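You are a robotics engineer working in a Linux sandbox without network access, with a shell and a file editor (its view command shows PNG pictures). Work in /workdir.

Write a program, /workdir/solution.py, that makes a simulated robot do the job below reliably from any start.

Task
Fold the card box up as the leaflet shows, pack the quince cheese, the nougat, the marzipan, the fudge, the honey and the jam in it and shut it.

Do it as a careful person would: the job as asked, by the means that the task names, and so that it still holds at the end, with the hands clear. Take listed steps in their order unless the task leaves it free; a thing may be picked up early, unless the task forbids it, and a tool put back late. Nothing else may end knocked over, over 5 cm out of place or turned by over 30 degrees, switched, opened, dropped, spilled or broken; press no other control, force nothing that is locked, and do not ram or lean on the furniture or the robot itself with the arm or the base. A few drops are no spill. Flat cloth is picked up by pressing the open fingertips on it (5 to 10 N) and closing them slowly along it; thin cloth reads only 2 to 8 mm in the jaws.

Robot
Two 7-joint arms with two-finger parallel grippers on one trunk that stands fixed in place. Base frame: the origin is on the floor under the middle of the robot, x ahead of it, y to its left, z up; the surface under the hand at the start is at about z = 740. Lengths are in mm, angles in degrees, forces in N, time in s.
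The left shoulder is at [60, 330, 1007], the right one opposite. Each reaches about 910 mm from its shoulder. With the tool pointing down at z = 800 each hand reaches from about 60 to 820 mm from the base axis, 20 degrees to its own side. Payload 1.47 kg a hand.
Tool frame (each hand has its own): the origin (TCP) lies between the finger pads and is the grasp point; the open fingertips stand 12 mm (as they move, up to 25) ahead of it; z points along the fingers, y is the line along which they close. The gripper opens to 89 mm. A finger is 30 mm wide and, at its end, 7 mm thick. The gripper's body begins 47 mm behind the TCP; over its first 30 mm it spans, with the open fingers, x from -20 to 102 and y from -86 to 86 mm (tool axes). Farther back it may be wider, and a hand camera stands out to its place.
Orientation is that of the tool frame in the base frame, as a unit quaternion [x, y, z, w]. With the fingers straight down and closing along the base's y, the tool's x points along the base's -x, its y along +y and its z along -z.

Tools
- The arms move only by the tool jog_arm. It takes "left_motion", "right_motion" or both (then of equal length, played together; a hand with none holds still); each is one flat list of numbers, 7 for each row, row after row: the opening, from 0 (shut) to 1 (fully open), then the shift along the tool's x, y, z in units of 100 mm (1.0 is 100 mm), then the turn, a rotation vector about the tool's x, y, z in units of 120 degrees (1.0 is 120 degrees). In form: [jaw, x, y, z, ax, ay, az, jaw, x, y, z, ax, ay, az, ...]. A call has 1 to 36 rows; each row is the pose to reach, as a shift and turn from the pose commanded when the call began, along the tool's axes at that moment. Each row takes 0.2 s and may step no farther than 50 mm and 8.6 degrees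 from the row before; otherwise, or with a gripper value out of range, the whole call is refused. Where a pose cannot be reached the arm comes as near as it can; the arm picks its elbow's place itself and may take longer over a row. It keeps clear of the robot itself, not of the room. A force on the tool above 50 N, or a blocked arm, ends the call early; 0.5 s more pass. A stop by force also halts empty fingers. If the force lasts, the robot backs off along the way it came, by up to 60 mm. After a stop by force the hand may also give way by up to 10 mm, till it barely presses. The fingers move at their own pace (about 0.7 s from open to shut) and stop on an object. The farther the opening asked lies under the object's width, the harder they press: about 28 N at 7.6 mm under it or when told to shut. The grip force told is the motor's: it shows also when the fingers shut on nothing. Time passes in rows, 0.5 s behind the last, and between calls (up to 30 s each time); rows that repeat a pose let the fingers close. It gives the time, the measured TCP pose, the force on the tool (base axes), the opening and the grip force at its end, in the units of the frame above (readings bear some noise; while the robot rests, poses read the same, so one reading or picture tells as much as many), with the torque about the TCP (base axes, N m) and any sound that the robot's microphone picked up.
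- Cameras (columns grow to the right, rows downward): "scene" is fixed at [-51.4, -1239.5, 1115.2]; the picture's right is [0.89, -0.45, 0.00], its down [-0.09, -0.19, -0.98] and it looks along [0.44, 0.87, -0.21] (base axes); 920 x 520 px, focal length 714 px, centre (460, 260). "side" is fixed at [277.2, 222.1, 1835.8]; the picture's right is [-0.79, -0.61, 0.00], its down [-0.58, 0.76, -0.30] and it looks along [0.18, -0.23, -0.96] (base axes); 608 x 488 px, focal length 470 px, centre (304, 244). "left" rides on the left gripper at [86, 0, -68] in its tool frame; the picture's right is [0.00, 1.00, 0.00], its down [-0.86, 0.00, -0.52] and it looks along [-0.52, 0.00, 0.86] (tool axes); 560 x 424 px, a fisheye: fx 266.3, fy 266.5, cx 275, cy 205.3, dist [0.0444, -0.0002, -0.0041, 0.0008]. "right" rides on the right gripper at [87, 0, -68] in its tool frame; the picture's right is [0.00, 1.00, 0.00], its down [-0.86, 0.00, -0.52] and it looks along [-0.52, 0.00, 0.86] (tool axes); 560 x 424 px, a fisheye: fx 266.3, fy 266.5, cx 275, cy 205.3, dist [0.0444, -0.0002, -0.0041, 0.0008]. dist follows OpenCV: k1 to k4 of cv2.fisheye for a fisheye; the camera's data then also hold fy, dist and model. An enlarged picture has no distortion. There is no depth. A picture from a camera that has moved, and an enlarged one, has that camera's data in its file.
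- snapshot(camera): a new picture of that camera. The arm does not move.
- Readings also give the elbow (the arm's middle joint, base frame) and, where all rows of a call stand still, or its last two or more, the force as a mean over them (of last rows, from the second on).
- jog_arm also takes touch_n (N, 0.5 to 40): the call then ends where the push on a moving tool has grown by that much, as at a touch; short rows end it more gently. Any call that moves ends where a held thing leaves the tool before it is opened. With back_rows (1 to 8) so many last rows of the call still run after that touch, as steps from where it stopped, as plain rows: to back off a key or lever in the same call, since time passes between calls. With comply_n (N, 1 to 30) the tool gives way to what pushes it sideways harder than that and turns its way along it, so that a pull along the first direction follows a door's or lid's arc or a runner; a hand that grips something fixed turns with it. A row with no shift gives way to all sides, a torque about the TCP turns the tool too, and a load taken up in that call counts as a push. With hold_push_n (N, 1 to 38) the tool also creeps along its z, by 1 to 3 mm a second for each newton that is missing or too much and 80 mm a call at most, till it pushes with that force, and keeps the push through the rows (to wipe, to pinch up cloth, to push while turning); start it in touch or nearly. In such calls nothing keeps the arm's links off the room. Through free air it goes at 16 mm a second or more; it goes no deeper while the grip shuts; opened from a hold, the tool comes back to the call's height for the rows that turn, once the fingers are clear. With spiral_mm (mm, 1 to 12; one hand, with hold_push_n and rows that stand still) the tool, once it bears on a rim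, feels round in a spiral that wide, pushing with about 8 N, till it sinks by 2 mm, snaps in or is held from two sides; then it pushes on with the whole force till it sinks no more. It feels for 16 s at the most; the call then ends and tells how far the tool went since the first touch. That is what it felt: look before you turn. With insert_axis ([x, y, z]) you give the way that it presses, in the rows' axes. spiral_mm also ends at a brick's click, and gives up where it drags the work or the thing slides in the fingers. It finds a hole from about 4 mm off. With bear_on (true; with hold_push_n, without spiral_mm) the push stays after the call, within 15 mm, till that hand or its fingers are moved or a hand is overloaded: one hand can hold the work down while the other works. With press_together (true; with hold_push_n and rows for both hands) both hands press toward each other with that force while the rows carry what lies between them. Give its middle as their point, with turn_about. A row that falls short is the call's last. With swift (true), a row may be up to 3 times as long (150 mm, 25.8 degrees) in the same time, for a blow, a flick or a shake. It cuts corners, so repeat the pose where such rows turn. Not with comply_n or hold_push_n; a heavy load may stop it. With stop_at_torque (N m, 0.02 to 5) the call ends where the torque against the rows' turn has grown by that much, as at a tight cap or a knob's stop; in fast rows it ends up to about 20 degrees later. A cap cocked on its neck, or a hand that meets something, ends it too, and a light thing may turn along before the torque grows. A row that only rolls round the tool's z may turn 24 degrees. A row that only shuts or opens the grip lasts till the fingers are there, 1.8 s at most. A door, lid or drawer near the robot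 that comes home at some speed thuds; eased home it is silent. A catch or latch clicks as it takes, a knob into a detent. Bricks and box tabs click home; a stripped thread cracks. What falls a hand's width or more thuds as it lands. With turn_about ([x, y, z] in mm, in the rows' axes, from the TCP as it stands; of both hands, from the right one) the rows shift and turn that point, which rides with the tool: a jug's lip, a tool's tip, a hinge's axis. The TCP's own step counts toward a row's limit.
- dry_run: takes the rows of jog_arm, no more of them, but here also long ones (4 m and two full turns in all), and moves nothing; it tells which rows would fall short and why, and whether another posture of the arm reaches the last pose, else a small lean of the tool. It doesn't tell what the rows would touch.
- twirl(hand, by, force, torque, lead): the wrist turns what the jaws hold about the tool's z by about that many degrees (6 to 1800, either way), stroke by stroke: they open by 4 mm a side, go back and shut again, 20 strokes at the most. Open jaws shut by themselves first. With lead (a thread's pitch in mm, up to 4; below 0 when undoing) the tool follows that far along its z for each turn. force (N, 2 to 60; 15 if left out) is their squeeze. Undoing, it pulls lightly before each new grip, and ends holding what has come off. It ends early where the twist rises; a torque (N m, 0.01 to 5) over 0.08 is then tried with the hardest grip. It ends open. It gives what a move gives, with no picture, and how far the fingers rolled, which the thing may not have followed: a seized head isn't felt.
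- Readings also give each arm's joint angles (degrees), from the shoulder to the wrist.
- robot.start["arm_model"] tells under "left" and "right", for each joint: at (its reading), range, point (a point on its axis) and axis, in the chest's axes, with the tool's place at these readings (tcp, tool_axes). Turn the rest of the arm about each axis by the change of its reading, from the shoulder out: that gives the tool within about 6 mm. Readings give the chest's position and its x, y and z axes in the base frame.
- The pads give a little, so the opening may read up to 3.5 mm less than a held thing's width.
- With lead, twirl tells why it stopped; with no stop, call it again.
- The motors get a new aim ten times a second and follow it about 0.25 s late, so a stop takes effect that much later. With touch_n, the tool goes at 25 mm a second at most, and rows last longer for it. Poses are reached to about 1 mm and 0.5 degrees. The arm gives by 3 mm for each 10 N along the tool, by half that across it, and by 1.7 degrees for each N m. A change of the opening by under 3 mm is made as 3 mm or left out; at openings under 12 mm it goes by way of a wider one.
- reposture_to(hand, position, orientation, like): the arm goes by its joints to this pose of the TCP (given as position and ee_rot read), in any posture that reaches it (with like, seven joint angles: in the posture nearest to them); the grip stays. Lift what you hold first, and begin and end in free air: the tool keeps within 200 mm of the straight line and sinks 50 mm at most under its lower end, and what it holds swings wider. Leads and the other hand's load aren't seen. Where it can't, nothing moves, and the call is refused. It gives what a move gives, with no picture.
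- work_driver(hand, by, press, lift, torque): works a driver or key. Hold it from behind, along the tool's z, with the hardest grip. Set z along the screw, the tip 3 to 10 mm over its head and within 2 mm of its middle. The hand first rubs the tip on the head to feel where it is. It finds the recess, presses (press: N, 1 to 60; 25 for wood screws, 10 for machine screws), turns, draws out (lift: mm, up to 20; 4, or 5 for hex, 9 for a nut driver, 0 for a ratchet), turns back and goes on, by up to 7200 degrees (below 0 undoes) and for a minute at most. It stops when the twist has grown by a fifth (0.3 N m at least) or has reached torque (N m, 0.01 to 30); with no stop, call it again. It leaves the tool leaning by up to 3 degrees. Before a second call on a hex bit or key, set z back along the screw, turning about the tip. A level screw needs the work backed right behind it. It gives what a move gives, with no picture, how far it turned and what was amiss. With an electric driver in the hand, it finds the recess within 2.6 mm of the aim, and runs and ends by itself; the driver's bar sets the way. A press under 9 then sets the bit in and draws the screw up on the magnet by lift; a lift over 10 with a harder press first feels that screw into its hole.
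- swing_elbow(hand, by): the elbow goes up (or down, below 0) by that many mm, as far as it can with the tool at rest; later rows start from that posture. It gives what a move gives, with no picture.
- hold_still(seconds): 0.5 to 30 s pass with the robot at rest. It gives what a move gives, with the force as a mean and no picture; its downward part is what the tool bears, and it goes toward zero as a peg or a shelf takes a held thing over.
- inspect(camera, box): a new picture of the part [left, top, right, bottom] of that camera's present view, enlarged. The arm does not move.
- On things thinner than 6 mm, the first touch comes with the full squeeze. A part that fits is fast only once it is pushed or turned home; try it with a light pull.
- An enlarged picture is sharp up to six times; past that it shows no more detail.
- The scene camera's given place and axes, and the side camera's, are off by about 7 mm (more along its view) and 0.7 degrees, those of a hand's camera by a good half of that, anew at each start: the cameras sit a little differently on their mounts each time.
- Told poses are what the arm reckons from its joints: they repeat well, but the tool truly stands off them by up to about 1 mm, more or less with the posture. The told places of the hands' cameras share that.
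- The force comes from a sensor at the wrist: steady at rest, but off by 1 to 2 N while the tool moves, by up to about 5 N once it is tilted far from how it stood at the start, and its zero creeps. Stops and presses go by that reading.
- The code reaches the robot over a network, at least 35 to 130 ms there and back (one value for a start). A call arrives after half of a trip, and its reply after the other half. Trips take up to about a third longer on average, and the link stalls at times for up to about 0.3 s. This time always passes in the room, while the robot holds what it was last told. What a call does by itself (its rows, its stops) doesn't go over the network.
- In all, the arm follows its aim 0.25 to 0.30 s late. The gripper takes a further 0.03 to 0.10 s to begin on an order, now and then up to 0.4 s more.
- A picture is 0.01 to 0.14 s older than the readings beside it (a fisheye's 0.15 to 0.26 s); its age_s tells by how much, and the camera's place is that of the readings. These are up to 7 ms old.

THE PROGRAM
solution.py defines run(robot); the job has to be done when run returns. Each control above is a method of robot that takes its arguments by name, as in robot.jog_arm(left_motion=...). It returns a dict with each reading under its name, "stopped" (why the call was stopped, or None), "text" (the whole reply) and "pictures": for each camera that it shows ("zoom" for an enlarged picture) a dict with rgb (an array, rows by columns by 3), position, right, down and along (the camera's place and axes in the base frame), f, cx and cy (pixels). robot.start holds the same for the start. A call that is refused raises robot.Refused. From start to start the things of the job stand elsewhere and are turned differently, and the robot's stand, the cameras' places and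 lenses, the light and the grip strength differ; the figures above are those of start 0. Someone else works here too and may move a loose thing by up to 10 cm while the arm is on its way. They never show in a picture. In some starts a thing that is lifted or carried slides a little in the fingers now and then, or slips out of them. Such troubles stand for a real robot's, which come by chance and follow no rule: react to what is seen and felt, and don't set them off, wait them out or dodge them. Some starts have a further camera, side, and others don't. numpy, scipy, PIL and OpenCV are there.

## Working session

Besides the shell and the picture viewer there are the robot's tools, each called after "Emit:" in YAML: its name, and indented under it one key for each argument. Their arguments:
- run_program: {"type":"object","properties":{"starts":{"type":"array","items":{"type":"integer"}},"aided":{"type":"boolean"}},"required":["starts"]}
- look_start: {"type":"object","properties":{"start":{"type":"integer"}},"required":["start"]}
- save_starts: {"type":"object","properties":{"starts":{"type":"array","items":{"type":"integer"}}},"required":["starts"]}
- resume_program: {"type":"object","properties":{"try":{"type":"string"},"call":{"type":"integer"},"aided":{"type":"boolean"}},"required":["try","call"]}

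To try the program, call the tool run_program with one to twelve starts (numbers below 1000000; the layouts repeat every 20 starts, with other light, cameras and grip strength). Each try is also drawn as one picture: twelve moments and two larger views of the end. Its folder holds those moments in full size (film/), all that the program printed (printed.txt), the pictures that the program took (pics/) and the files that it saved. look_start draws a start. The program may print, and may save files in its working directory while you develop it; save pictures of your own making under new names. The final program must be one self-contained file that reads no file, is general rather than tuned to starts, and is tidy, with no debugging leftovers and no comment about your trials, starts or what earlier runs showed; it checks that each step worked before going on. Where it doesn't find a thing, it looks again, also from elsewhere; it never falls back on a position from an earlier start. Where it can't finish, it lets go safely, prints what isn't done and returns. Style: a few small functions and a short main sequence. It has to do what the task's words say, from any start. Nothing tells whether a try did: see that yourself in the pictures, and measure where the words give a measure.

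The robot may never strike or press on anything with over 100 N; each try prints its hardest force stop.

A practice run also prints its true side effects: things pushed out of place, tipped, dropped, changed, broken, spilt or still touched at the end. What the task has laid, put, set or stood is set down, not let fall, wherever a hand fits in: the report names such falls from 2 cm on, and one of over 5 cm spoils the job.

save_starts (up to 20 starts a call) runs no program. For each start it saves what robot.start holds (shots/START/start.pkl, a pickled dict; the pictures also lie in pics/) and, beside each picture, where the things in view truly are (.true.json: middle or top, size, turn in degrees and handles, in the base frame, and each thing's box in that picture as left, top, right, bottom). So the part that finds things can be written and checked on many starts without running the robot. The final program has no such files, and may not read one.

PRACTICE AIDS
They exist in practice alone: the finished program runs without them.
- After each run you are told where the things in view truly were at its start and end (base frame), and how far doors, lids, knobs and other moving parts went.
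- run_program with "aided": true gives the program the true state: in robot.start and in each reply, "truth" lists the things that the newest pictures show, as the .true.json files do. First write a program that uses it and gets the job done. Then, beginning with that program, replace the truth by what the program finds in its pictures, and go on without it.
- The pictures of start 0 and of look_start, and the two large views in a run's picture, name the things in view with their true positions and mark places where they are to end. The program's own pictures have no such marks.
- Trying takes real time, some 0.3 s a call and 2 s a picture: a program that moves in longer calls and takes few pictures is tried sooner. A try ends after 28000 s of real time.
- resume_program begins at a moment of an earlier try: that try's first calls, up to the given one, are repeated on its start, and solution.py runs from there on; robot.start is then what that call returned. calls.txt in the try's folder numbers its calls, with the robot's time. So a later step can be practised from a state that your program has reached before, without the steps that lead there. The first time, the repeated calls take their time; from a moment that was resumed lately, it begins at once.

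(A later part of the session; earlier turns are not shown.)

```bash
cd /workdir; cat src/e_pack.py
```

```text
# ---------------------------------------------------------------- moving the sweets

OVER_WALLS = 63


@dataclass
class Grasp:
    """A hand on a sweet: the sweet's frame turned to the hand's yaw, and the width that the fingers span.

    The fingers lean by `lean`, come down `slack` wider, and hold it `aside` of its middle and `high` over its foot.
    """
    name: str
    hand: str
    frame: Frame
    width: float
    lean: float
    slack: float
    aside: float
    high: float = 3

    @property
    def lengthwise(self):
        return self.width > self.frame.size[1]

    @property
    def lane(self):
        """Where along the box the sweet comes in; there is room for a finger between it and the front wall."""
        return self.frame.size[0] / 2 - 61

    def pose(self, z=0, slack=-5, frame=None):
        """The hand's pose with the sweet's foot at this height."""
        tip = (self.aside, 0, z + self.high + 0.26 * abs(self.lean))
        return (frame or self.frame).pose(tip, lean=(self.lean, 0), opening=min(self.width + slack, OPEN))


def distances(points, others):
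    """From each point to the nearest of the others, seen from above."""
    others = np.reshape(others, (-1, 3))
    return np.linalg.norm(points[..., None, :2] - others[:, :2], axis=-1).min(axis=-1, initial=999)


def over_sweets(bench):
    return max(sweet.size[2] for sweet in bench.sweets.values()) + 10


def finger_room(bench, grasp):
    """The gap between the open fingers and the tray's walls, or between their thinner tips and the other sweets."""
    tips, fingers = (grasp.frame.at([(grasp.aside + u, side * ((grasp.width + grasp.slack) / 2 + v), 0)
                                     for u, v, side in product((-15, 0, 15), (0, thick), (1, -1))]) for thick in (7, 13))
    gaps = [sweet.gap(tips, *sweet.size[:2], TIN[0] / 2 * (sweet.size == TIN))
            for name, sweet in bench.sweets.items() if name != grasp.name]
    return np.min([*gaps, wall_gap(bench.box, fingers) * np.sign(wall_gap(bench.box, grasp.frame.origin))])


def awkwardness(bench, grasp):
    pose = grasp.pose()
    wrist = np.linalg.norm((pose.p - 250 * pose.axes[:, 2])[:2] - shoulder(grasp.hand))
    body = pose.p + np.array([(95, 0, -60), (0, 65, -50), (0, -65, -50), (-50, 0, -110)]) @ pose.axes.T
    u, v, _ = bench.box.local(body).T
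    near_lid = np.clip(np.minimum(v - 110, 160 - abs(u)), 0, 50) * ('back' in bench.box.folds)
    near_leaflet = np.clip(10 - bench.room_at(body), 0, 50) * (body[:, 0] > bench.far - 20)
    turn, room = wrist_angle(grasp.hand, pose), finger_room(bench, grasp)
    return (8 * max(0, 10 - room) + 60 * max(0, 3 - room) + sum(near_lid + near_leaflet)
            + 3 * max(0, wrist - 660, 235 - wrist) + abs(turn + 110) / 10 + 999 * (abs(turn) > 160)
            + abs(grasp.lean) + 30 * grasp.lengthwise + 6 * abs(grasp.aside) - 5 * grasp.slack)


def best_grasp(bench, name):
    sweet = bench.sweets[name]
    hand = 'left' if sweet.origin[1] > 0 else 'right'
    turns = range(0, 360, 15 if sweet.size == TIN else 90)
    leans = (0, -20, 20) if wall_gap(bench.box, sweet.origin) > 100 else (0,)
    grasps = [Grasp(name, hand, replace(sweet, yaw=sweet.yaw + turn), sweet.size[turn % 180 == 0], *manner)
              for turn, *manner in product(turns, leans, (16, 9), (0, -6, 6, -12, 12))]
    return min(grasps, key=lambda grasp: awkwardness(bench, grasp))


def find(bench, grasp, shift):
    """Looks for the sweet from above (by the walls, straight down), from higher up, then all over the table."""
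    bench.rest(other_hand(grasp.hand))
    for pose in (grasp.pose(107), grasp.pose(257)):
        bench.arms.travel(grasp.hand, pose.shifted(-80 * pose.axes[:, 0] * by_box(bench.box, grasp.frame.origin)))
        if bench.note_sweets([bench.picture(grasp.hand)], grasp.name):
            return True
    return grasp.name in bench.note_sweets(bench.tour(shift))


def sight(bench, name):
    """Chooses a grasp for the sweet, once it has been seen where it was expected."""
    for shift in (0, 15, 30, -15):
        expected = best_grasp(bench, name)
        with suppress(Failed):
            seen, grasp = find(bench, expected, shift), best_grasp(bench, name)
            if seen and grasp.hand == expected.hand and distances(grasp.frame.origin, expected.frame.origin) < 25:
                return grasp
    raise Failed(f'the {name} was not found')


def pick(bench, grasp):
    arms, hand, around = bench.arms, grasp.hand, grasp.pose(0, grasp.slack)
    if distances(arms.aim[hand].p, around.p) > 25:
        arms.travel(hand, grasp.pose(107))
    above = OVER_WALLS if by_box(bench.box, grasp.frame.origin) else over_sweets(bench)
    arms.go({hand: arms.swing(hand, around.shifted(87 * Z)) + [around.shifted(above * Z)]})
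    arms.go({hand: around}, touch=4)
    grasp.high += max(0, arms.aim[hand].p[2] - around.p[2])
    arms.go({hand: [grasp.pose()] * 4})
    if not arms.holds(hand) or abs(arms.measured(hand).opening - grasp.width) > 5:
        raise Failed(f'the {grasp.name} was not gripped squarely')
    carry(bench, grasp, grasp.pose(over_sweets(bench)))
    if by_box(bench.box, grasp.frame.origin):
        clear = doorway(bench, grasp, grasp.frame.yaw)[-1 if in_box(bench.box, grasp.frame.origin) else 0]
        carry(bench, grasp, clear)


def carry(bench, grasp, way, touch=None):
    """Carries the sweet, and keeps note of where it would be if it slipped."""
    arms = bench.arms
    try:
        arms.go({grasp.hand: way}, 150, touch, carrying=True)
    finally:
        below = bench.place(*arms.measured(grasp.hand).p[:2]).origin
        bench.sweets[grasp.name] = replace(bench.sweets[grasp.name], origin=below)
    if not arms.holds(grasp.hand):
        raise Failed(f'the {grasp.name} slipped out')


def set_down(bench, grasp, spot):
    """Lowers the sweet till it stands, and lets go; where something is in its way, lifts it again and says no."""
    arms, hand = bench.arms, grasp.hand
    carry(bench, grasp, grasp.pose(-grasp.high - 1, frame=spot), touch=3)
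    if arms.measured(hand).p[2] > grasp.pose(13, frame=spot).p[2]:
        carry(bench, grasp, grasp.pose(over_sweets(bench), frame=spot))
        return False
    arms.go({hand: [replace(arms.sent[hand], opening=grasp.width + 6)] * 3 + [grasp.pose(87, 6, spot)]})
    bench.sweets[grasp.name] = replace(spot, yaw=spot.yaw + 90 * grasp.lengthwise, size=grasp.frame.size)
    return True


def swept_card(bench):
    """Points of the card on its way to where it is needed next."""
    goal = bench.packing_place if bench.box.folds else bench.folding_place
    return np.vstack([face[::3] for frame in [bench.box, *way_to(bench.box, goal)] for face in card_faces(frame)[::2]])


def side_room(points):
    """How far these points are outside the strip that the hands and the card need."""
    return np.maximum(points[..., 1] - 410, -280 - points[..., 1])


def doorway(bench, grasp, yaw):
    """The poses that take the sweet in over the side wall, in front of the lid; it has room to turn at both ends."""
    low, inside = over_sweets(bench), min(60, 83 - grasp.width / 2)
    return [grasp.pose(z, frame=Frame(bench.box.at((-SIDE[grasp.hand] * u, grasp.lane, CARD)), yaw))
            for u, z in ((180, low), (180, OVER_WALLS), (inside, OVER_WALLS), (inside, low))]


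def free_spot(bench, grasp):
    """Free table well to the side, within the hand's reach."""
    spots = bench.map[::2, ::2].reshape(-1, 3)
    spots = spots[(SIDE[grasp.hand] * spots[:, 1] > 200) & (bench.room_at(spots) > 30)]
    reach = np.linalg.norm(spots[:, :2] - shoulder(grasp.hand), axis=1)
    others = [frame.origin for other, frame in bench.sweets.items() if other != grasp.name]
    margins = [2 * (bench.room_at(spots) - 55), side_room(spots) - 20, reach - 260, 2 * (600 - reach),
               3 * (distances(spots, swept_card(bench)) - 60), 3 * (distances(spots, others) - 100)]
    x, y, _ = spots[np.argmax(np.minimum(margins, 0).sum(axis=0) - distances(spots, grasp.frame.origin) / 20)]
    return bench.place(x, y, SIDE[grasp.hand] * 90)


def park(bench, grasp):
    """Sets the held sweet down well to the side."""
    arms, spot = bench.arms, free_spot(bench, grasp)
    if in_box(bench.box, arms.aim[grasp.hand].p):
        first, *way = doorway(bench, grasp, bench.box.yaw + 90)[::-1]
        carry(bench, grasp, arms.swing(grasp.hand, first) + way)
    carry(bench, grasp, arms.swing(grasp.hand, grasp.pose(over_sweets(bench), frame=spot)))
    if not set_down(bench, grasp, spot):
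        raise Failed(f'there was no room for the {grasp.name}')


def put_in(bench, grasp):
    """Carries the held sweet in over the side wall and sets it in its place."""
    arms, box, (u, v, heading) = bench.arms, bench.box, SWEETS[grasp.name][2]
    yaw = box.yaw + heading + 180 * (heading == 0 and grasp.hand == 'left')
    first, *way = doorway(bench, grasp, yaw)[-1 if in_box(box, grasp.frame.origin) else 0:]
    before, spot = (Frame(box.at((u, along, CARD)), yaw) for along in (grasp.lane, v))
    way += [grasp.pose(over_sweets(bench), frame=frame) for frame in (before, spot)]
    carry(bench, grasp, arms.swing(grasp.hand, first) + way)
    if set_down(bench, grasp, spot):
        bench.packed.add(grasp.name)
    else:
        park(bench, grasp)


def move_sweet(bench, name, packing):
    """One try at moving a sweet aside or into the box; a sweet that is awkward to hold goes aside first."""
    arms, grasp = bench.arms, sight(bench, name)
    try:
        pick(bench, grasp)
        (put_in if packing and not grasp.lean and not grasp.lengthwise else park)(bench, grasp)
    except Failed as failure:
        print('Interrupted:', failure)
        bench.fallen.add(name)
        for hand in filter(arms.holds, SIDE):
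            arms.go({hand: arms.aim[hand].shifted(Z * (bench.box.origin[2] + 22 - arms.aim[hand].p[2]))}, touch=3)
        bench.withdraw()


def make_room(bench):
    for _ in range(16):
        card, grasps = swept_card(bench), [best_grasp(bench, name) for name in SWEETS]
        grasps = [grasp for grasp in grasps if side_room(grasp.frame.origin) < 0
                  or distances(grasp.frame.origin, card) < 50 or finger_room(bench, grasp) < 12]
        if not grasps:
            return
        move_sweet(bench, min(grasps, key=lambda grasp: awkwardness(bench, grasp)).name, False)
    raise Failed('the sweets could not be moved aside')


def count_in(bench):
    """Looks into the box from above, and all over the table if a sweet doesn't show."""
    bench.arms.travel('left', bench.box.pose((0, 60, 170), 90))
    if bench.note_sweets([bench.picture('left')]) != set(SWEETS):
        bench.note_sweets(bench.tour())
    bench.packed = {name for name, sweet in bench.sweets.items() if in_box(bench.box, sweet.origin)}


def pack(bench):
    for _ in range(24):
        move_sweet(bench, next(name for name in SWEETS if name not in bench.packed), True)
        bench.look()
        if len(bench.packed) == len(SWEETS):
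            count_in(bench)
        if len(bench.packed) == len(SWEETS):
            return
    raise Failed('these are still outside: ' + ', '.join(set(SWEETS) - bench.packed))


# ---------------------------------------------------------------- shutting the lid

# By the lid's slope: the hand's tilt, its heading back from sideways, its roll, and its opening.
CRADLES = np.array([(44, 55, 20, 12, 55), (70, 50, 20, 18, 42), (90, 45, 20, 25, 36), (110, 45, 20, 32, 34),
                    (135, 40, 20, 48, 37), (160, 38, 15, 62, 42), (180, 30, 0, 90, 50)], float)


def finger_surface(opening, side):
    return np.array([(x, side * (opening / 2 + outer * min(13.5, 7 + back * 0.55)), finger_reach(opening) - back)
                     for x in (-15, 0, 15) for outer in (0, 1) for back in range(50)])


def cradle(box, back, lid, along, aside=96, gap=0, wider=0):
    """Both hands astride the lid's edges, `along` mm from its crease: one finger on the lid, one on the wing."""
    slope = back + lid
    tilt, heading, roll, opening = (np.interp(slope, CRADLES[:, 0], column) for column in CRADLES.T[1:])
    opening += wider
    z = -arc(vec(*cos_sin(heading), 0), 90 - tilt)
    y = turned(-z * roll) @ np.cross(z, Z) / cos_sin(tilt)[1]
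    axes, lid_axes = np.column_stack([np.cross(y, z), y, z]), turned(U * slope)
    on_lid, on_wing = (finger_surface(opening, side) @ axes.T @ lid_axes for side in (1, -1))
    offset = (vec(98 + 0.8 * wider, along, 0) - on_wing[on_wing[:, 0].argmin()]) * (1, 1, 0)
    height = -CARD / 2 - gap - on_lid[on_lid[:, 0] + offset[0] < 103.5, 2].max()
    p = vec(0, 91.5, CARD / 2) + 51 * arc(V, back) + lid_axes @ (offset + (aside - 98, 0, height))
    mirror = np.diag([-1.0, 1, 1])
    return {'right': Pose(box.at(p), box.axes @ axes * (-1, -1, 1), opening),
            'left': Pose(box.at(mirror @ p), box.axes @ mirror @ axes * (-1, 1, 1), opening)}


def shut_lid(arms, box):
    """Swings the lid over with the wings squeezed in, and lets them and the flap slide down inside the walls."""
    def go(speed, *stages, **options):
        poses = [cradle(box, *stage, **options) for stage in stages]
        arms.go({hand: [pose[hand] for pose in poses] for hand in SIDE}, speed)

    back, lid = box.folds['back'], box.folds['lid']
    for hand, side in SIDE.items():
        arms.travel(hand, box.pose((-side * 240, 100, 170), 90 + side * 250, (-side * 25, 0)))
    go(200, (back, lid, 105, 160, 8))
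    go(80, (back, lid, 105, 120, 6), (back, lid, 105, 112, 2))
    go(80, *[(angle, lid + more, *rest) for angle, more, *rest in
             ((50, 2, 125, 112), (62, 4, 142, 108), (62, 4, 142), (75, 7, 134)) if angle > back])
    go(80, (87, lid + 11, 126), *[(88, angle, along) for angle, along in
                                  ((26, 119), (36, 113), (48, 110), (60, 110), (72, 110)) if angle > lid + 11])
    go(30, *[(88, 72, 110)] * 3, wider=25)
    go(40, (88, 80, 110), (90, 90, 110), wider=25)
    arms.go({hand: arms.aim[hand].shifted(10 * (Z - SIDE[hand] * box.axes @ U)) for hand in SIDE})


def looks_shut(box):
    return box.folds['back'] + box.folds['lid'] > 163 and min(box.folds['wing', s] for s in (1, -1)) > 65


def press_lid(arms, box):
    """Presses the lid's front down; tells whether it came level with the walls."""
    def tip(z):
        return box.pose((0, -45, z), 60)

    arms.travel('right', tip(140))
    arms.go({'right': tip(80)})
    arms.go({'right': tip(53)}, touch=15)
    return arms.measured('right').p[2] < tip(58).p[2]


def shut(bench):
    for _ in range(3):
        bench.look(['back', 'lid'])
        bench.attempt(shut_lid, looks_shut, dict.fromkeys(['back', 'lid', ('wing', 1), ('wing', -1)], 90))
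        if press_lid(bench.arms, bench.box):
            return bench.withdraw()
    raise Failed('the lid did not go home')


# ---------------------------------------------------------------- the job

def prepare(bench):
    bench.survey()
    feel_table(bench)
    make_room(bench)
    bench.look()
    slide(bench, slide_blank, bench.folding_place)


def run(robot):
    bench = Bench(robot)
    steps = [(prepare, 'making room'), (fold_tray, 'folding the tray'), (fold_lid, 'folding the lid'),
             (pack, 'packing the sweets'), (shut, 'shutting the box')]
    for number, (step, _) in enumerate(steps):
        try:
            step(bench)
        except Failed as failure:
            print(f'Stopped, because {failure}. Not done:', ', '.join(name for _, name in steps[number:]))
            with suppress(Failed):
                bench.withdraw()
            return
    print('The box is folded, packed and shut.')
```

```bash
cd /workdir; cat src/b_vision.py
```

```text
# ---------------------------------------------------------------- the card

def card_panels():
    """Each panel's parent, a point of its crease, the way it extends from there, and its flat outline."""
    def both_sides(*half):
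        return list(half) + [(-u, v) for u, v in reversed(half)]

    panels = {
        'base': (None, (0, 0), V, both_sides((106.5, -91.5), (106.5, 91.5))),
        'front': ('base', (0, -91.5), -V, both_sides((106.5, -91.5), (106.5, -142.6))),
        'rim': ('front', (0, -142.6), -V, both_sides((104, -142.6), (104, -149.6))),
        'inner': ('rim', (0, -149.6), -V,
                  both_sides((104, -149.6), (101, -198), (76, -198), (76, -201), (42, -201), (42, -198))),
        'back': ('base', (0, 91.5), V, both_sides((106.5, 91.5), (106.5, 142.5))),
        'lid': ('back', (0, 142.5), V, both_sides((102, 142.5), (102, 315.5))),
        'flap': ('lid', (0, 315.5), V, both_sides((97.5, 315.5), (85.5, 359))),
    }
    ear = [(109, 88), (155.6, 88), (155.6, 127), (145.5, 147), (109, 147)]
    wing = [(102, 149.5), (117, 155.5), (133, 174), (144.5, 197), (144.5, 293), (102, 309)]
    for s in (1, -1):
        panels['side', s] = ('base', (s * 106.5, 0), s * U,
                             [(s * 106.5, -88), (s * 157.6, -88), (s * 157.6, 88), (s * 106.5, 88)])
        panels['wing', s] = ('lid', (s * 102, 0), s * U, [(s * u, v) for u, v in wing])
        for e in (1, -1):
            panels['ear', s, e] = (('side', s), (0, e * 88), e * V, [(s * u, e * v) for u, v in ear])
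    return panels


def along_edges(outline, step=5):
    """Points round an outline, and the direction of the edge at each."""
    corners = np.array(outline, float)
    points, directions = [], []
    for a, b in zip(corners, np.roll(corners, -1, axis=0)):
        count = int(np.ceil(np.linalg.norm(b - a) / step))
        points += [a + (b - a) * k / count for k in range(count)]
        directions += [(b - a) / np.linalg.norm(b - a)] * count
    return np.pad(points, ((0, 0), (0, 1))), np.pad(directions, ((0, 0), (0, 1)))


PANELS = card_panels()
EDGES = {name: along_edges(panel[3]) for name, panel in PANELS.items()}
CARD = 3.0


def card_faces(box, slide=0.0):
    """The outlines of all panels' faces in the base frame; `slide` moves each point along its edge."""
    placed, faces = {None: (np.eye(3), np.zeros(3))}, []
    for name, (parent, crease, out, _) in PANELS.items():
        crease = vec(*crease, CARD / 2)
        fold = turned(np.cross(out, Z) * box.folds.get(name, 0))
        axes, shift = placed[parent]
        axes, shift = placed[name] = axes @ fold, shift + axes @ (crease - fold @ crease)
        points, directions = EDGES[name]
        faces += [(points + slide * directions + Z * z) @ axes.T + shift for z in (0, CARD)]
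    return [box.at(face) for face in faces]


# ---------------------------------------------------------------- seeing

@dataclass
class Camera:
    """How a hand camera truly sits (shift and turn in its own axes) and how it sees the table's colour."""
    mount: np.ndarray = field(default_factory=lambda: np.zeros(6))
    table_tint: np.ndarray = None


class Picture:
    def __init__(self, data, camera):
        self.data, self.camera = data, camera
        smooth = cv2.GaussianBlur(data['rgb'].astype(np.float32), (0, 0), 0.7) + 2
        red, green, blue = np.log(smooth).transpose(2, 0, 1)
        tint = np.dstack([red - blue, 2 * green - red - blue, np.log(smooth.mean(axis=2))])
        if camera.table_tint is None:
            lit = tint[tint[..., 2] > np.percentile(tint[..., 2], 80) - 0.8]
            camera.table_tint = np.median(lit[lit[:, 0] < np.percentile(lit[:, 0], 5) + 0.12], axis=0)
        self.warm, self.green, self.light = (tint - camera.table_tint).transpose(2, 0, 1)
        self.lit = self.light > -1.1
        self.table = self.lit & (self.warm < 0.15) & (abs(self.green) < 0.15)
        self.brown = self.warm + 6 * np.minimum(cv2.GaussianBlur(self.green, (0, 0), 1), 0)
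        self.card = self.lit * np.clip((self.brown - 0.33) / 0.25, -1, 1)

    def pixels(self, points, mount=None):
        mount = self.camera.mount if mount is None else mount
        data = self.data
        axes = np.column_stack([data['right'], data['down'], data['along']])
        x, y, z = np.moveaxis(((points - data['position']) @ axes - mount[:3]) @ turned(mount[3:]), -1, 0)
        radius = np.hypot(x, y) + 1e-9
        angle = np.arctan2(radius, z)
        scale = angle * np.polyval([*data['dist'][::-1], 1], angle ** 2) / radius
        return np.stack([data['cx'] + data['f'] * x * scale, data['cy'] + data['fy'] * y * scale], axis=-1)

    def covered(self, faces, zoom=1):
        """The part of the picture that these outlines fill."""
        mask = np.zeros(np.multiply(self.lit.shape, zoom), np.uint8)
        for face in faces:
            corners = ((self.pixels(face) + 0.5) * zoom - 0.5) * 16
            cv2.fillPoly(mask, [corners.round().astype(np.int32)], 1, shift=4)
        return mask


def sample(image, pixels, outside=0):
    pixels = pixels.astype(np.float32)
    return cv2.remap(image.astype(np.float32), pixels[..., 0], pixels[..., 1], cv2.INTER_LINEAR, borderValue=outside)


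def card_edges(picture, box, reach):
    """Where the card ends near the box's expected outline: point numbers, pixels, normals, number sought."""
    faces = card_faces(box)
    mask = picture.covered(faces, zoom=4)
    spots = picture.pixels(np.vstack(faces))
    normals = (picture.pixels(np.vstack(card_faces(box, 1.0))) - spots) @ [[0, 1], [-1, 0]]
    normals /= np.linalg.norm(normals, axis=1, keepdims=True) + 1e-9

    def across(steps):
        return spots[:, None] + normals[:, None] * np.asarray(steps)[:, None]

    normals[sample(mask, across([2]) * 4 + 1.5)[:, 0] > 0.5] *= -1
    inside = sample(mask, across([-4, -1, 0.6, 2, 5]) * 4 + 1.5, 0.5)
    on_outline = (abs(inside - [1, 1, 0, 0, 0]) < 0.4).all(axis=1)
    steps = np.arange(-reach - 3, reach + 4.0)
    brown = sample(np.where(picture.lit, picture.brown, np.nan), across(steps), np.nan)
    before, after = brown[:, 3:-4], brown[:, 4:-3]
    crossing = (brown[:, :-7] > 0.45) & (before >= 0.33) & (after < 0.33) & (brown[:, 7:] < 0.2)
    nearest = np.where(crossing, abs(steps[3:-4] + 0.5), np.inf).argmin(axis=1)
    found = np.flatnonzero(on_outline & crossing.any(axis=1))
    before, after = before[found, nearest[found]], after[found, nearest[found]]
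    offsets = steps[3:-4][nearest[found]] + (before - 0.33) / (before - after)
    sought = (on_outline & np.isfinite(brown).all(axis=1)).sum()
    return found, spots[found] + normals[found] * offsets[:, None], normals[found], sought


def fit_card(pictures, box, loose=(), cameras=(), reaches=(14, 6, 3, 2)):
    """Fits the box's place, the creases named in `loose` and the mounts of `cameras` to the card's outline.

    Returns the box and the share of its outline that was seen there.
    """
    def unpack(x):
        folds = {name: box.folds.get(name, 0) + turn for name, turn in zip(loose, x[3:])}
        mounts = dict(zip(map(id, cameras), x[3 + len(loose):].reshape(-1, 6)))
        return replace(box, origin=box.origin + [x[0], x[1], 0], yaw=box.yaw + x[2]).folded(folds), mounts

    def misfit(x):
        guess, mounts = unpack(x)
        points = np.vstack(card_faces(guess))
        errors = [((picture.pixels(points[found], mounts.get(id(picture.camera))) - spots) * normals).sum(axis=1)
                  for picture, (found, spots, normals, _) in zip(pictures, edges)]
        return np.concatenate([*errors, x / spread])

    spread = np.array([30, 30, 10] + [10] * len(loose) + [2, 2, 2, 0.2, 0.2, 0.2] * len(cameras))
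    x = np.concatenate([np.zeros(3 + len(loose)), *[camera.mount for camera in cameras]])
    for reach in reaches:
        edges = [card_edges(picture, unpack(x)[0], reach) for picture in pictures]
        x = least_squares(misfit, x, loss='soft_l1', f_scale=reach / 6, x_scale=spread, max_nfev=12).x
        for camera in cameras:
            camera.mount = unpack(x)[1][id(camera)]
    return unpack(x)[0], sum(len(edge[0]) for edge in edges) / (sum(edge[3] for edge in edges) + 20)


def grid(centre, span, step):
    """A level square of points; rows run along x, columns along y."""
    steps = np.arange(-round(span / step), round(span / step) + 1) * step
    return centre + np.stack(np.meshgrid(steps, steps, [0.0], indexing='ij'), axis=-1)[:, :, 0]


def disc(radius):
    return cv2.getStructuringElement(cv2.MORPH_ELLIPSE, (2 * radius + 1,) * 2)


def stencil(mask, ring):
    """Weights that add up to 1 on the mask and to -1 on a ring round it."""
    inside = (mask > 0.5).astype(np.float32)
    outside = cv2.dilate(inside, disc(ring)) - inside
    return inside / (inside.sum() + 1), outside / (outside.sum() + 1)


def best_shift(scores, step):
    place = np.unravel_index(scores.argmax(), scores.shape)
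    return scores.max(), vec(*(np.array(place) - len(scores) // 2) * step, 0)


def search_card(pictures, box, span, turn):
    """The box's rough place, within `span` mm and `turn` degrees of where it was expected."""
    near, wide = grid(box.origin, 420, 6), grid(box.origin, 420 + span, 6)
    views = [(picture, picture.pixels(near), sample(picture.card, picture.pixels(wide)))
             for picture in pictures]
    guesses = []
    for yaw in box.yaw + np.arange(-turn, turn + 1, 4):
        faces, scores = card_faces(replace(box, yaw=yaw)), 0
        for picture, pixels, seen in views:
            inside, ring = stencil(sample(picture.covered(faces), pixels), 4)
            scores = scores + cv2.matchTemplate(seen, inside - ring, cv2.TM_CCORR)
        guesses.append((*best_shift(scores, 6), yaw))
    _, shift, yaw = max(guesses, key=lambda guess: guess[0])
    return replace(box, origin=box.origin + shift, yaw=yaw)


def likeliest_fold(pictures, box, crease):
    """The angle of that crease at which the box covers most card and least else; in doubt, the expected one."""
    def agreement(angle):
        faces = card_faces(box.folded({crease: angle}))
        seen = sum((picture.card * picture.covered(faces)).sum() for picture in pictures)
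        return seen - 2 * abs(angle - box.folds.get(crease, 0))

    return max(range(0, 121, 5), key=agreement)


# ---------------------------------------------------------------- the sweets

BLOCK, BAR, TIN = (56, 44, 20), (72, 30, 18), (48, 48, 22)
# Size; the wrapper's tint against the table's (warm, green); place (u, v) and heading in the box.
SWEETS = {
    'quince cheese': (BLOCK, (1.47, 0.00), (50, 46, 90)),
    'nougat': (BAR, (0.36, 0.00), (-7, 40, 90)),
    'marzipan': (BAR, (0.50, 0.75), (-57, 40, 90)),
    'fudge': (BLOCK, (1.38, 0.82), (-62, -38, 90)),
    'honey': (TIN, (0.88, 0.34), (3, -38, 90)),
    'jam': (TIN, (0.37, -1.52), (61, -38, 0)),
}


def solid(size):
    """The corners of a sweet of this size; a tin may stand on its rim."""
    corners = np.array(list(product((-1, 1), repeat=3)))
    if sorted(size) == sorted(TIN):
        corners = np.array([(*cos_sin(angle), end) for angle in range(0, 360, 15) for end in (-1, 1)])
    return (corners[:, [0, 1, 2] if size == TIN else [0, 2, 1]] + Z) * size / 2


def glare(picture):
    """How much brighter each pixel is than the table round it; white things show by this alone."""
    light = picture.light - np.median(picture.light[picture.table])
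    weight = (picture.table & (light < 0.35)).astype(np.float32)
    return light - cv2.blur(light * weight, (91, 91)) / (cv2.blur(weight, (91, 91)) + 0.02)


def foreground(picture, box):
    """1 where neither table nor the box's card shows, -1 where one of them does, 0 where it is too dark to tell."""
    on_box = cv2.dilate(picture.covered(card_faces(box)), np.ones((7, 7))) > 0
    contrast = np.linalg.norm(np.maximum([picture.warm, abs(picture.green), glare(picture) - 0.15], 0), axis=0)
    shade = np.clip(np.percentile(np.append(picture.light[on_box], 0), 70) - picture.light, 0, 0.7)
    card = np.clip(picture.warm, 0.7, 0.72 + 0.45 * shade)
    to_card = np.hypot((picture.warm - card) * 0.7, (picture.green - 0.06) * 1.3)
    contrast[on_box] = np.minimum(contrast, to_card)[on_box]
    contrast *= picture.lit | (picture.green < -0.6)
    thing = contrast > np.maximum(0.17, 0.42 * cv2.dilate(contrast, disc(3)))
    thing = cv2.morphologyEx(thing.astype(np.uint8), cv2.MORPH_CLOSE, disc(2))
    for outline in cv2.findContours(thing, cv2.RETR_LIST, cv2.CHAIN_APPROX_SIMPLE)[0]:
        if cv2.contourArea(outline) < 6000:
            cv2.fillPoly(thing, [outline], 1)
    return np.where(cv2.morphologyEx(thing, cv2.MORPH_OPEN, disc(2)), 1.0, np.where(picture.lit, -1.0, 0.0))


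def match_shape(picture, things, spot, size):
    """Fits a sweet of this size that stands near `spot`: how well it fits, its frame and its wrapper's tint."""
    step, top = 1.25, spot + Z * size[2]
    seen = sample(things, picture.pixels(grid(top, 80, step)))
    eye = picture.data['position'] - top
    half, fits = round(60 / step), []
    for yaw in [0] if size == TIN else range(0, 180, 4):
        rays = Frame(-Z * size[2], yaw).at(solid(size)) - eye
        outline = eye - rays * eye[2] / rays[:, 2:]
        hull = cv2.convexHull(((outline[:, 1::-1] / step + half) * 16).astype(np.int32))
        inside, ring = stencil(cv2.fillConvexPoly(np.zeros((2 * half + 1,) * 2), hull, 1, shift=4), 5)
        scores = cv2.matchTemplate(seen, (inside - ring) / 2, cv2.TM_CCORR)
        fits.append((*best_shift(scores, step), yaw, inside > 0))
    score, shift, yaw, inside = max(fits, key=lambda fit: fit[0])
    pixels = picture.pixels(grid(top + shift, 60, step))
    warm, green = sample(picture.warm, pixels)[inside], sample(picture.green, pixels)[inside]
    tint = vec(np.percentile(warm, 88), max(np.percentile(green, [10, 90]), key=abs))
    return score, Frame(spot + shift, yaw, size=size), tint


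def wall_gap(box, points):
    """How far these points are outside the tray's walls; below 0 inside."""
    return box.gap(points, 210, 166) + 999 * ('front' not in box.folds)


def in_box(box, point):
    return wall_gap(box, point) < 0


def by_box(box, point):
    return wall_gap(box, point) < 70


def spot_sweets(picture, box, fallen=()):
    """The sweets below the camera: for each name, how well it matches and its frame. Fallen ones may lie on edge."""
    things, eye = foreground(picture, box), picture.data['position']
    below = vec(*eye[:2], box.origin[2])
    points = grid(below + Z * 15, 1.1 * (eye - below)[2], 2)
    pixels = picture.pixels(points)
    depth = 2 * cv2.distanceTransform((sample(things, pixels) > 0.5).astype(np.uint8), cv2.DIST_L2, 5)
    depth = cv2.GaussianBlur(depth, (0, 0), 3)
    clear_of_fingers = pixels[..., 1] < picture.data['cy'] + 45
    peaks = (depth == cv2.dilate(depth, np.ones((15, 15)))) & (depth > 5.5) & (depth < 32) & clear_of_fingers
    kinds = [(name, size, 0) for name, (size, _, _) in SWEETS.items()]
    kinds += [(name, (length, height, width), 0.06) for name, (length, width, height), _ in kinds if name in fallen]
    found = {}
    for spot in points[peaks]:
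        boxed = in_box(box, spot)
        spot = vec(*spot[:2], below[2] + CARD * boxed)
        fits = {size: match_shape(picture, things, spot, size) for size in {size for _, size, _ in kinds}}
        score, name, size = max((fits[size][0] - 0.4 * np.linalg.norm(fits[size][2] - SWEETS[name][1]) - doubt,
                                 name, size) for name, size, doubt in kinds)
        if score > max(0.43 if boxed else 0.55, found.get(name, [0])[0]):
            found[name] = score, fits[size][1]
    return found
```

```bash
cd /workdir; cat src/c_bench.py src/d_fold.py
```

```text
# ---------------------------------------------------------------- the bench

MAP_STEP = 6
# Each hand's views of the table: fingertip place (x, y toward its own side, z) and yaw.
SURVEY = [(330, 430, 310, 40), (330, 130, 310, -10), (480, 120, 280, 90), (470, 150, 280, 180),
          (440, 40, 110, 270), (470, 250, 280, 270)]


class Bench:
    """The arms, and what their cameras have seen of the table, the box and the sweets."""

    def __init__(self, robot):
        self.arms = Arms(robot)
        self.cameras = {hand: Camera() for hand in SIDE}
        self.box = Frame(vec(470, -20, 740))
        self.sweets, self.packed, self.fallen = {}, set(), set()
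        self.map = grid(self.box.origin, 750, MAP_STEP)
        self.room = self.near = self.far = None

    def place(self, x, y, yaw=0):
        return Frame(vec(x, y, self.box.origin[2]), yaw)

    @property
    def folding_place(self):
        """The near panels lie well on the table or stand well out over it; flush with its edge they can't be lifted."""
        x = min(max(430, self.near + 115), self.far - 200)
        return self.place(max(x, self.near + 180) if x > self.near + 170 else min(x, self.near + 120), 0)

    @property
    def creasing_place(self):
        return self.place(self.folding_place.origin[0], -110)

    @property
    def packing_place(self):
        return self.place(max(min(max(400, self.near + 105), self.far - 285), self.near + 80), 20, -90)

    def picture(self, hand):
        self.arms.wait(0.5)
        return Picture(self.arms.robot.snapshot(camera=hand)['pictures'][hand], self.cameras[hand])

    def rest(self, hand, aside=250, z=250):
        """Takes the hand up and out to its own side, shut, with its camera on the box."""
        place = self.place(min(self.box.origin[0], 500), SIDE[hand] * aside)
        pose = place.pose(Z * z, SIDE[hand] * 270)
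        if np.linalg.norm(pose.p - self.arms.aim[hand].p) > 5:
            self.arms.rise(hand, place.origin[2] + 150)
            self.arms.travel(hand, pose)

    def withdraw(self, *place):
        """Rests both hands; the one that holds the card down goes last."""
        first, last = sorted(SIDE, key=lambda hand: -self.arms.aim[hand].push[2])
        if self.arms.presses(last) and self.arms.force(last)[2] < 8:
            self.arms.go({last: self.arms.aim[last]})
        self.rest(first, *place)
        self.rest(last, *place)

    def tour(self, shift=0):
        """Pictures of the whole table."""
        pictures = []
        self.withdraw()
        for hand, side in SIDE.items():
            for x, y, z, yaw in SURVEY:
                if z > 250 or not self.box.folds:
                    self.arms.travel(hand, self.place(x - shift, side * (y + shift), side * yaw).pose(Z * z))
                    pictures.append(self.picture(hand))
            self.rest(hand)
        return pictures

    def note_sweets(self, pictures, *names):
        """Keeps the best sighting in these pictures of each named sweet, or of all; returns the names seen."""
        best = {}
        for picture in pictures:
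            for name, (score, frame) in spot_sweets(picture, self.box, self.fallen).items():
                if name in (names or SWEETS) and score > best.get(name, 0):
                    best[name], self.sweets[name] = score, frame
        return set(best)

    def survey(self):
        """Finds the blank, the sweets and the free table, and learns how the cameras sit."""
        for shift in (0, 30, -30):
            pictures = self.tour(shift)
            rough = search_card(pictures[1::len(SURVEY)], self.box, 260, 64)
            self.box, share = fit_card(pictures, rough, cameras=list(self.cameras.values()))
            if share > 0.6 and self.note_sweets(pictures) == set(SWEETS):
                return self.map_table(pictures)
        raise Failed('the blank and the six sweets were not all found')

    def map_table(self, pictures):
        """Works out each place's distance from the table's edges and the leaflet, and where these stand."""
        faces = card_faces(self.box)
        views = [sample(picture.table | picture.covered(faces), picture.pixels(self.map)) for picture in pictures]
        top = cv2.morphologyEx((np.max(views, axis=0) > 0.5).astype(np.uint8), cv2.MORPH_OPEN, disc(2))
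        labels = cv2.connectedComponents(cv2.morphologyEx(top, cv2.MORPH_CLOSE, disc(8)))[1]
        top = (labels == np.bincount(labels[labels > 0]).argmax()).astype(np.uint8)
        inside, outside = (cv2.distanceTransform(mask, cv2.DIST_L2, 5) for mask in (top, 1 - top))
        self.room = MAP_STEP * (inside - outside)
        x, y = self.map[:, 0, 0], self.map[0, :, 1]
        self.near = np.median(x[top.argmax(axis=0)[top.any(axis=0)]])
        self.far = x[top[:, abs(y - 60) < 260].mean(axis=1) > 0.97].max()

    def room_at(self, points):
        return sample(self.room, (points - self.map[0, 0])[None, :, 1::-1] / MAP_STEP, -99)[0]

    def look(self, creases=(), expected=None):
        """Rests the hands and measures where the box is and how far these creases are folded."""
        for place in ((250, 250), (200, 330), (330, 300)):
            self.withdraw(*place)
            pictures = [self.picture(hand) for hand in SIDE]
            guesses = [self.box] + ([replace(expected, folds=self.box.folds)] if expected else [])
            box, share = max((self.measure(pictures, guess, creases) for guess in guesses), key=lambda fit: fit[1])
            if share > 0.45:
                self.box = box
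                return
        raise Failed('the box was not found')

    def measure(self, pictures, guess, creases):
        box = search_card(pictures, guess, 150, 48)
        for crease in list(creases) * min(2, len(creases)):
            box = box.folded({crease: likeliest_fold(pictures, box, crease)})
        return fit_card(pictures, box, loose=list(creases))

    def attempt(self, action, done, creases=(), goal=None):
        """Acts and looks till `done(box)`. The action should leave `creases` at their angles, or the box at `goal`."""
        for _ in range(6):
            try:
                action(self.arms, self.box)
            except Failed as failure:
                print('Interrupted:', failure)
            self.box = self.box.folded(dict(creases))
            self.look(creases, goal)
            if done(self.box):
                self.box = self.box.folded(dict(creases))
                return
        raise Failed('a step did not work in six tries')


# ---------------------------------------------------------------- moving the box

def feel_table(bench):
    """Touches the blank to learn the table's height."""
    arms, box = bench.arms, bench.box
    arms.travel('right', box.pose((0, -40, 100), -30))
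    if not arms.go({'right': box.pose((0, -40, -20), -30)}, touch=3):
        raise Failed('the table was not felt')
    level = arms.measured('right').p[2] - finger_reach(0) - CARD
    bench.box = replace(box, origin=vec(*box.origin[:2], level))


def way_to(box, goal):
    return [box.toward(goal, part) for part in np.linspace(0, 1, 7)[1:]]


def is_at(box, goal):
    return np.linalg.norm(box.origin - goal.origin) < 20 and abs(box.yaw - goal.yaw) < 4


def slide_blank(arms, box, goal):
    """Slides the flat blank with a fingertip of each hand."""
    def tip(hand, frame, z=CARD, force=0):
        spot = (0, 250 if hand == 'left' else -40, z)
        return frame.pose(spot, SIDE[hand] * 60, lean=(0, SIDE[hand] * 8), push=-Z * force)

    for hand in SIDE:
        arms.travel(hand, tip(hand, box, 100))
    arms.go({hand: tip(hand, box, 14) for hand in SIDE})
    arms.go({hand: tip(hand, box, force=10) for hand in SIDE}, 40)
    arms.go({hand: [tip(hand, frame, force=10) for frame in way_to(box, goal)] for hand in SIDE}, 60)
    arms.go({hand: [tip(hand, goal), tip(hand, goal, 20)] for hand in SIDE}, 40)


def front_grip(box, z=18, opening=0, force=0):
    return box.pose((0, -88, z), opening=opening, push=-Z * force)


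def take_front(arms, box, force=0):
    """The right hand pinches the front wall, and presses the box down by it."""
    arms.travel('right', front_grip(box, 110))
    arms.go({'right': [front_grip(box, 80, 36), front_grip(box, 18, 36), *[front_grip(box)] * 4]}, 120)
    if not arms.holds('right'):
        raise Failed('the front wall was missed')
    arms.go({'right': front_grip(box, force=force)})


def slide_box(arms, box, goal):
    take_front(arms, box)
    arms.go({'right': [front_grip(frame) for frame in way_to(box, goal)]}, 60)


# ---------------------------------------------------------------- folding

def pin_down(arms, box, hand, spot, lean, force, yaw=180):
    """Presses the card on the table with shut fingers; returns the pose that does so."""
    def tip(z, push=0):
        return box.pose((*spot, z), yaw, (0, lean), push=-Z * push)

    arms.travel(hand, tip(100))
    arms.go({hand: tip(14)})
    arms.go({hand: [tip(5.5), tip(5.5, 18)]}, 40)
    pin = Pose(arms.measured(hand).p, tip(0).axes, 0, -Z * 24)
    arms.go({hand: pin})
    pin.push = pin.push * force / max(arms.force(hand)[2], 21)
    arms.go({hand: pin})
    return pin


@dataclass
class Flap:
    """A panel that one hand folds up with its outer finger, while the other hand pins the card down."""
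    arms: Arms
    box: Frame
    pin: Pose
    hinge: np.ndarray
    out: np.ndarray
    length: float
    hand: str
    yaw: float
    opening: float = 60

    def pad(self, reach, z, lean=5, push=NO_PUSH, opening=None):
        """The outer finger's pad this far out from the crease and this high."""
        return self.box.pose(self.hinge + self.out * reach + Z * z, self.yaw, self.out[:2] * lean,
                             self.opening if opening is None else opening, self.out, push)

    def behind(self, angle, radius, lean, force):
        """The pad on the back of the panel, which stands at that angle."""
        normal = arc(self.out, angle + 90)
        spot = radius * arc(self.out, angle) + (Z - normal) * CARD / 2
        return self.pad(spot @ self.out, spot[2], lean, force * normal)

    def go(self, way, speed=60):
        """Goes this way, and braces the pinning hand against what it pushes with."""
        pins = [replace(self.pin, push=self.pin.push - 0.6 * pose.push * (1, 1, 0)) for pose in way]
        self.arms.go({self.hand: way, other_hand(self.hand): pins}, speed)

    def bend(self, *stages, speed=60):
        self.go([self.behind(*stage) for stage in stages], speed)

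    def approach(self, stand_off=9):
        self.arms.travel(self.hand, self.pad(self.length + stand_off, 100))
        self.arms.go({self.hand: [self.pad(self.length + stand_off, z) for z in (40, 8)]})

    def lift(self, force, top=75, fade=(1, 0.75, 0.5, 0.25), lag=(0, 2, 6)):
        """Presses on the flat panel's edge, so that friction takes the edge up along its arc."""
        edge = self.pad(self.length, 0, push=-2 * Z - force * self.out)
        self.go([self.pad(self.length + 9, 0, push=-2 * Z), self.pad(self.length, 0, push=-2 * Z), edge], 40)
        offset = (self.arms.measured(self.hand).p - edge.p) @ self.box.axes @ self.out
        way = []
        for angle in [angle for angle in (0, 6, 12, 19, 26, 33, 40, 47, 54, 62, 75) if angle <= top]:
            c, s = cos_sin(angle)
            push = (4 * min(1, angle / 12) * arc(self.out, angle + 90)
                    - force * np.interp(angle, (12, 28, 45, 75), fade) * arc(self.out, angle))
            height = self.length * s - np.interp(angle, (45, 62, 75), lag)
            way.append(self.pad(self.length * c + offset, height, push=push))
        self.go(way)

    def stand_up(self, angle, force, **lifting):
        """Brings the panel from this angle to nearly upright."""
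        self.approach()
        if angle < 30:
            self.lift(force, **lifting)
        else:
            self.bend((angle - 15, self.length - 6, 5, 0), (75, self.length - 8, 5, 4))


def fold_side(arms, box, s):
    """Folds a side wall far over, so that it springs back to upright."""
    pin = pin_down(arms, box, 'left', (-s * 66, 35), 22, 30, 100 - s * 55)
    side = Flap(arms, box, pin, vec(s * 106.5, -10, 0), s * U, 51.5, 'right', -90)
    side.stand_up(box.folds.get(('side', s), 0), 18)
    side.bend((90, 38, 8, 6), (110, 38, 14, 6), (131, 40, 20, 6))
    side.bend((140, 42, 16, 14), (147, 42, 14, 14), speed=40)
    arms.wait(2)
    side.bend((147, 42, 14, 9))
    arms.wait(5)
    side.bend((130, 42, 14, 5), (105, 40, 12, 3), (75, 45, 8, 0), (55, 48, 8, 0), speed=80)


def fold_ear(arms, box, hand, s, e, angle, seconds):
    """Sweeps an ear in with shut fingers, then opens them astride the side wall and bends the ear far over."""
    def sweep(angle, radius, z=7):
        c, n = cos_sin(angle)
        along, inward = vec(-s * n, e * c, 0), vec(-s * c, -e * n, 0)
        tip = vec(s * 106.5, e * 88, z) + radius * along - 16.5 * inward
        return box.pose(tip, e * (90 - s * (90 - max(angle, 0))), -8 * inward[:2])

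    def astride(u, v, opening, z=20):
        return box.pose((s * u, e * (v + 15), z), e * 90, opening=opening, pad=-s * U)

    u, v = vec(106.5, 88) + vec(*cos_sin(angle)) @ [[1.5, 34], [-34, 1.5]]
    arms.travel(hand, sweep(-35, 46, 110))
    arms.go({hand: sweep(-35, 46)})
    arms.go({hand: [sweep(-10, 46), sweep(15, 46), sweep(35, 44), sweep(60, 36), sweep(80, 28, 9),
                    astride(82, 93, 10, 14), astride(84, 93, 25, 18), *[astride(84, 93, 38)] * 3]}, 80)
    arms.go({hand: [astride(86, 80, 38), astride(86, 78, 26), astride(88, 62, 23), astride(u, v, 110 - u)]}, 80)
    arms.wait(seconds)
    arms.go({hand: [astride(86, 70, 25), astride(86, 88, 25), astride(86, 112, 25), astride(86, 112, 25, 110)]}, 80)
    arms.go({hand: [astride(86, 112, 0, 110)] * 2})


def fold_front_ear(arms, box, s):
    pin_down(arms, box, 'left', (0, 60), 28, 28)
    fold_ear(arms, box, 'right', s, -1, 148, 2)


def fold_back_ear(arms, box, s):
    take_front(arms, box, 15)
    fold_ear(arms, box, 'left', s, 1, 164, 8)


def fold_inner_wall(arms, box):
    """Creases the front's inner wall beforehand, so that it will roll over the wall."""
    pin = pin_down(arms, box, 'left', (0, 60), 28, 32)
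    inner = Flap(arms, box, pin, vec(0, -143.5, 0), -V, 53.5, 'right', 180, 86)
    inner.stand_up(box.folds.get('rim', 0), 20, fade=(1, 0.45, 0.2, 0), lag=(0, 1, 4))
    inner.bend((90, 38, 8, 5), (110, 38, 14, 5), (128, 40, 20, 5))
    arms.wait(4)
    inner.bend((100, 40, 12, 3), (65, 45, 8, 0), (45, 48, 8, 0), speed=80)


def roll_front(arms, box):
    """Stands the front wall up, rolls its inner wall over the ears and presses the tabs into their slots."""
    def span(outer, inner, z, lean, push):
        """The outer finger `outer` mm inside the crease, the inner one at `inner` and height z."""
        c, s = cos_sin(lean)
        return wall.pad(-outer, z - (inner - outer) * s / c, lean, vec(0, *push), (inner - outer) / c)

    pin = pin_down(arms, box, 'left', (0, 60), 28, 32)
    wall = Flap(arms, box, pin, vec(0, -91.5, 0), -V, 55, 'right', 180, 86)
    angle = box.folds.get('front', 0)
    if angle < 30:
        wall.approach(40)
        wall.lift(18, top=62)
    else:
        wall.approach(55 * cos_sin(angle)[0] - 38)
        wall.bend((angle - 10, 36, 5, 0), (70, 44, 8, 4))
    wall.go([wall.pad(15, 46, 12, vec(0, 5, 1)), wall.pad(5, 44, 20, 5 * V),
             *[wall.pad(5, 44, lean, 4 * V) for lean in (32, 45, 58)],
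             *[wall.pad(5, 44, 58, 4 * V, opening) for opening in (76, 68, 68, 68, 68)]])
    for stage in ((-5, 34, 82, 44, (3, 0)), (-5, 36, 70, 33, (3, -2)), (-5, 35, 60, 24, (2, -4)),
                  (-4, 32, 50, 14, (2, -5)), (-3, 25, 38, 4, (2, -5)), (-2, 16, 26, 0, (1, -3))):
        wall.go([span(*stage)], 40)
    press_tabs(arms, box)


def press_tabs(arms, box):
    """Pinches the double wall low down, draws it up a little and eases off, till the tabs click home."""
    def go(*stages):
        arms.go({'right': [box.pose((0, inward - 91.5, z), 180, opening=opening, pad=-V)
                           for inward, z, opening in stages]}, 30)

    clicks = arms.clicks
    go((-3, 20, 27), (-3, 12, 31), (-3, 8, 31), *[(-2, 8, 22)] * 2, *[(0, 9, 14)] * 2, *[(3, 10, 8)] * 2)
    for _ in range(4):
        go(*[(3, 10, 0)] * 3, *[(3, 13, 0)] * 2, *[(3, 17, 0)] * 2, (3, 12, 0))
        go(*[(-4, 12, 14)] * 3, *[(-6, 12, 18)] * 2)
        if arms.clicks > clicks:
            break
    go(*[(-12, 14, 30)] * 2)


def fold_wing(arms, box, s):
    pin = pin_down(arms, box, 'right', (-s * 55, 200), -25, 29)
    wing = Flap(arms, box, pin, vec(s * 102, 245, 0), s * U, 42.5, 'left', 270)
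    wing.stand_up(box.folds.get(('wing', s), 0), 21)
    wing.bend((90, 29, 15, 5), (112, 29, 15, 8))
    arms.wait(2)
    wing.bend((100, 29, 15, 2), (80, 29, 15, 2), (45, 33, 12, 0), speed=80)


def fold_flap(arms, box):
    """Lifts the lid's flap, then bends it far over with shut fingers, so that it springs back to just past upright."""
    def shut_behind(angle, force=0, radius=35):
        normal = arc(V, angle + 90)
        tip = flap.hinge + radius * arc(V, angle) + (Z - normal) * CARD / 2 + 15 * V
        return box.pose(tip, 270, (0, 8), push=force * normal)

    pin = pin_down(arms, box, 'right', (0, 185), -30, 33)
    flap = Flap(arms, box, pin, vec(0, 315.5, 0), V, 43, 'left', 180)
    flap.stand_up(box.folds.get('flap', 0), 24)
    flap.bend((90, 32, 15, 5), (112, 32, 15, 8))
    flap.bend((100, 32, 15, 2), (80, 32, 15, 2), (45, 34, 12, 0), speed=80)
    arms.rise('left', box.origin[2] + 110)
    beside = shut_behind(20, radius=52)
    arms.go({'left': [beside.shifted(70 * Z), beside]})
    flap.go([shut_behind(angle, 3) for angle in range(45, 155, 20)] + [shut_behind(165, 6)])
    arms.wait(7)
    flap.go([shut_behind(angle) for angle in (145, 125, 105, 85, 70)], 100)


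def raise_lid(arms, box):
    """Lifts the lid by its flap, then pushes it over from below, so that the back wall stays well up."""
    hinge = vec(0, 91.5, CARD / 2)

    def at_flap(angle, opening, up=16, pull=0):
        tip = hinge + 224 * arc(V, angle) + up * arc(V, angle + 97)
        return box.pose(tip, 180, (0, -angle - 7), opening, push=pull * (arc(V, angle) + 0.4 * arc(V, angle + 90)))

    def under(tip, lean=50):
        return box.pose(tip, 180, (0, lean), 86, V)

    take_front(arms, box, 15)
    start = box.folds.get('back', 0)
    if start < 10:
        arms.travel('left', at_flap(0, 0, 110))
        arms.go({'left': [at_flap(0, 30, 80), at_flap(0, 30), *[at_flap(0, 0)] * 4]})
        if not arms.holds('left'):
            raise Failed('the flap was missed')
        arms.go({'left': [at_flap(angle, 0, pull=3) for angle in range(8, 49, 8)]}, 120)
        arms.wait(3)
        arms.go({'left': [*[at_flap(angle, 0) for angle in (38, 30, 22, 14)],
                          *[at_flap(14, 40)] * 3, at_flap(14, 40, 55)]}, 150)
    else:
        arms.travel('left', under((0, 380, 200), 10))
    arms.go({'left': [under((0, 360, 100), 10), *[under((0, v, z), 45) for v, z in ((350, 40), (335, 14), (298, 14))]]})
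    arms.go({'left': [*[under(hinge + 207 * arc(V, angle), 45) for angle in range(14, 45, 10)],
                      *[under(hinge + 205 * arc(V, angle)) for angle in range(54, 95, 10)],
                      under(hinge + 203 * arc(V, 105))]}, 120)
    arms.wait(7)
    arms.go({'left': [*[under(hinge + 205 * arc(V, angle)) for angle in range(95, 54, -10)],
                      under(hinge + 290 * arc(V, 50)), box.pose((0, 360, 220), 180, (0, 10), 60)]}, 150)


def crease(bench, action, name, expected, least, *which):
    """Folds one crease, till it rests at `least` degrees or more."""
    bench.attempt(lambda arms, box: action(arms, box, *which), lambda box: box.folds[name] >= least, {name: expected})


def slide(bench, action, goal):
    if not is_at(bench.box, goal):
        bench.attempt(lambda arms, box: action(arms, box, goal), lambda box: is_at(box, goal), goal=goal)


def latch_front(bench):
    wall = dict.fromkeys(['front', 'rim', 'inner'], 90)
    bench.attempt(roll_front, lambda box: box.folds['front'] > 80 and box.folds['rim'] + box.folds['inner'] > 150, wall)
    bench.box = bench.box.folded(dict.fromkeys(bench.box.folds, 90))


def fold_tray(bench):
    for s in (1, -1):
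        crease(bench, fold_side, ('side', s), 86, 70, s)
    for s in (1, -1):
        crease(bench, fold_front_ear, ('ear', s, -1), 80, 45, s)
    crease(bench, fold_inner_wall, 'rim', 65, 45)
    latch_front(bench)
    for s in (1, -1):
        crease(bench, fold_back_ear, ('ear', s, 1), 93, 45, s)


def fold_lid(bench):
    slide(bench, slide_box, bench.creasing_place)
    for s in (1, -1):
        crease(bench, fold_wing, ('wing', s), 63, 45, s)
    crease(bench, fold_flap, 'flap', 97, 88)
    bench.attempt(raise_lid, lambda box: box.folds['back'] >= 25, {'back': 37, 'lid': 6})
    slide(bench, slide_box, bench.packing_place)
```

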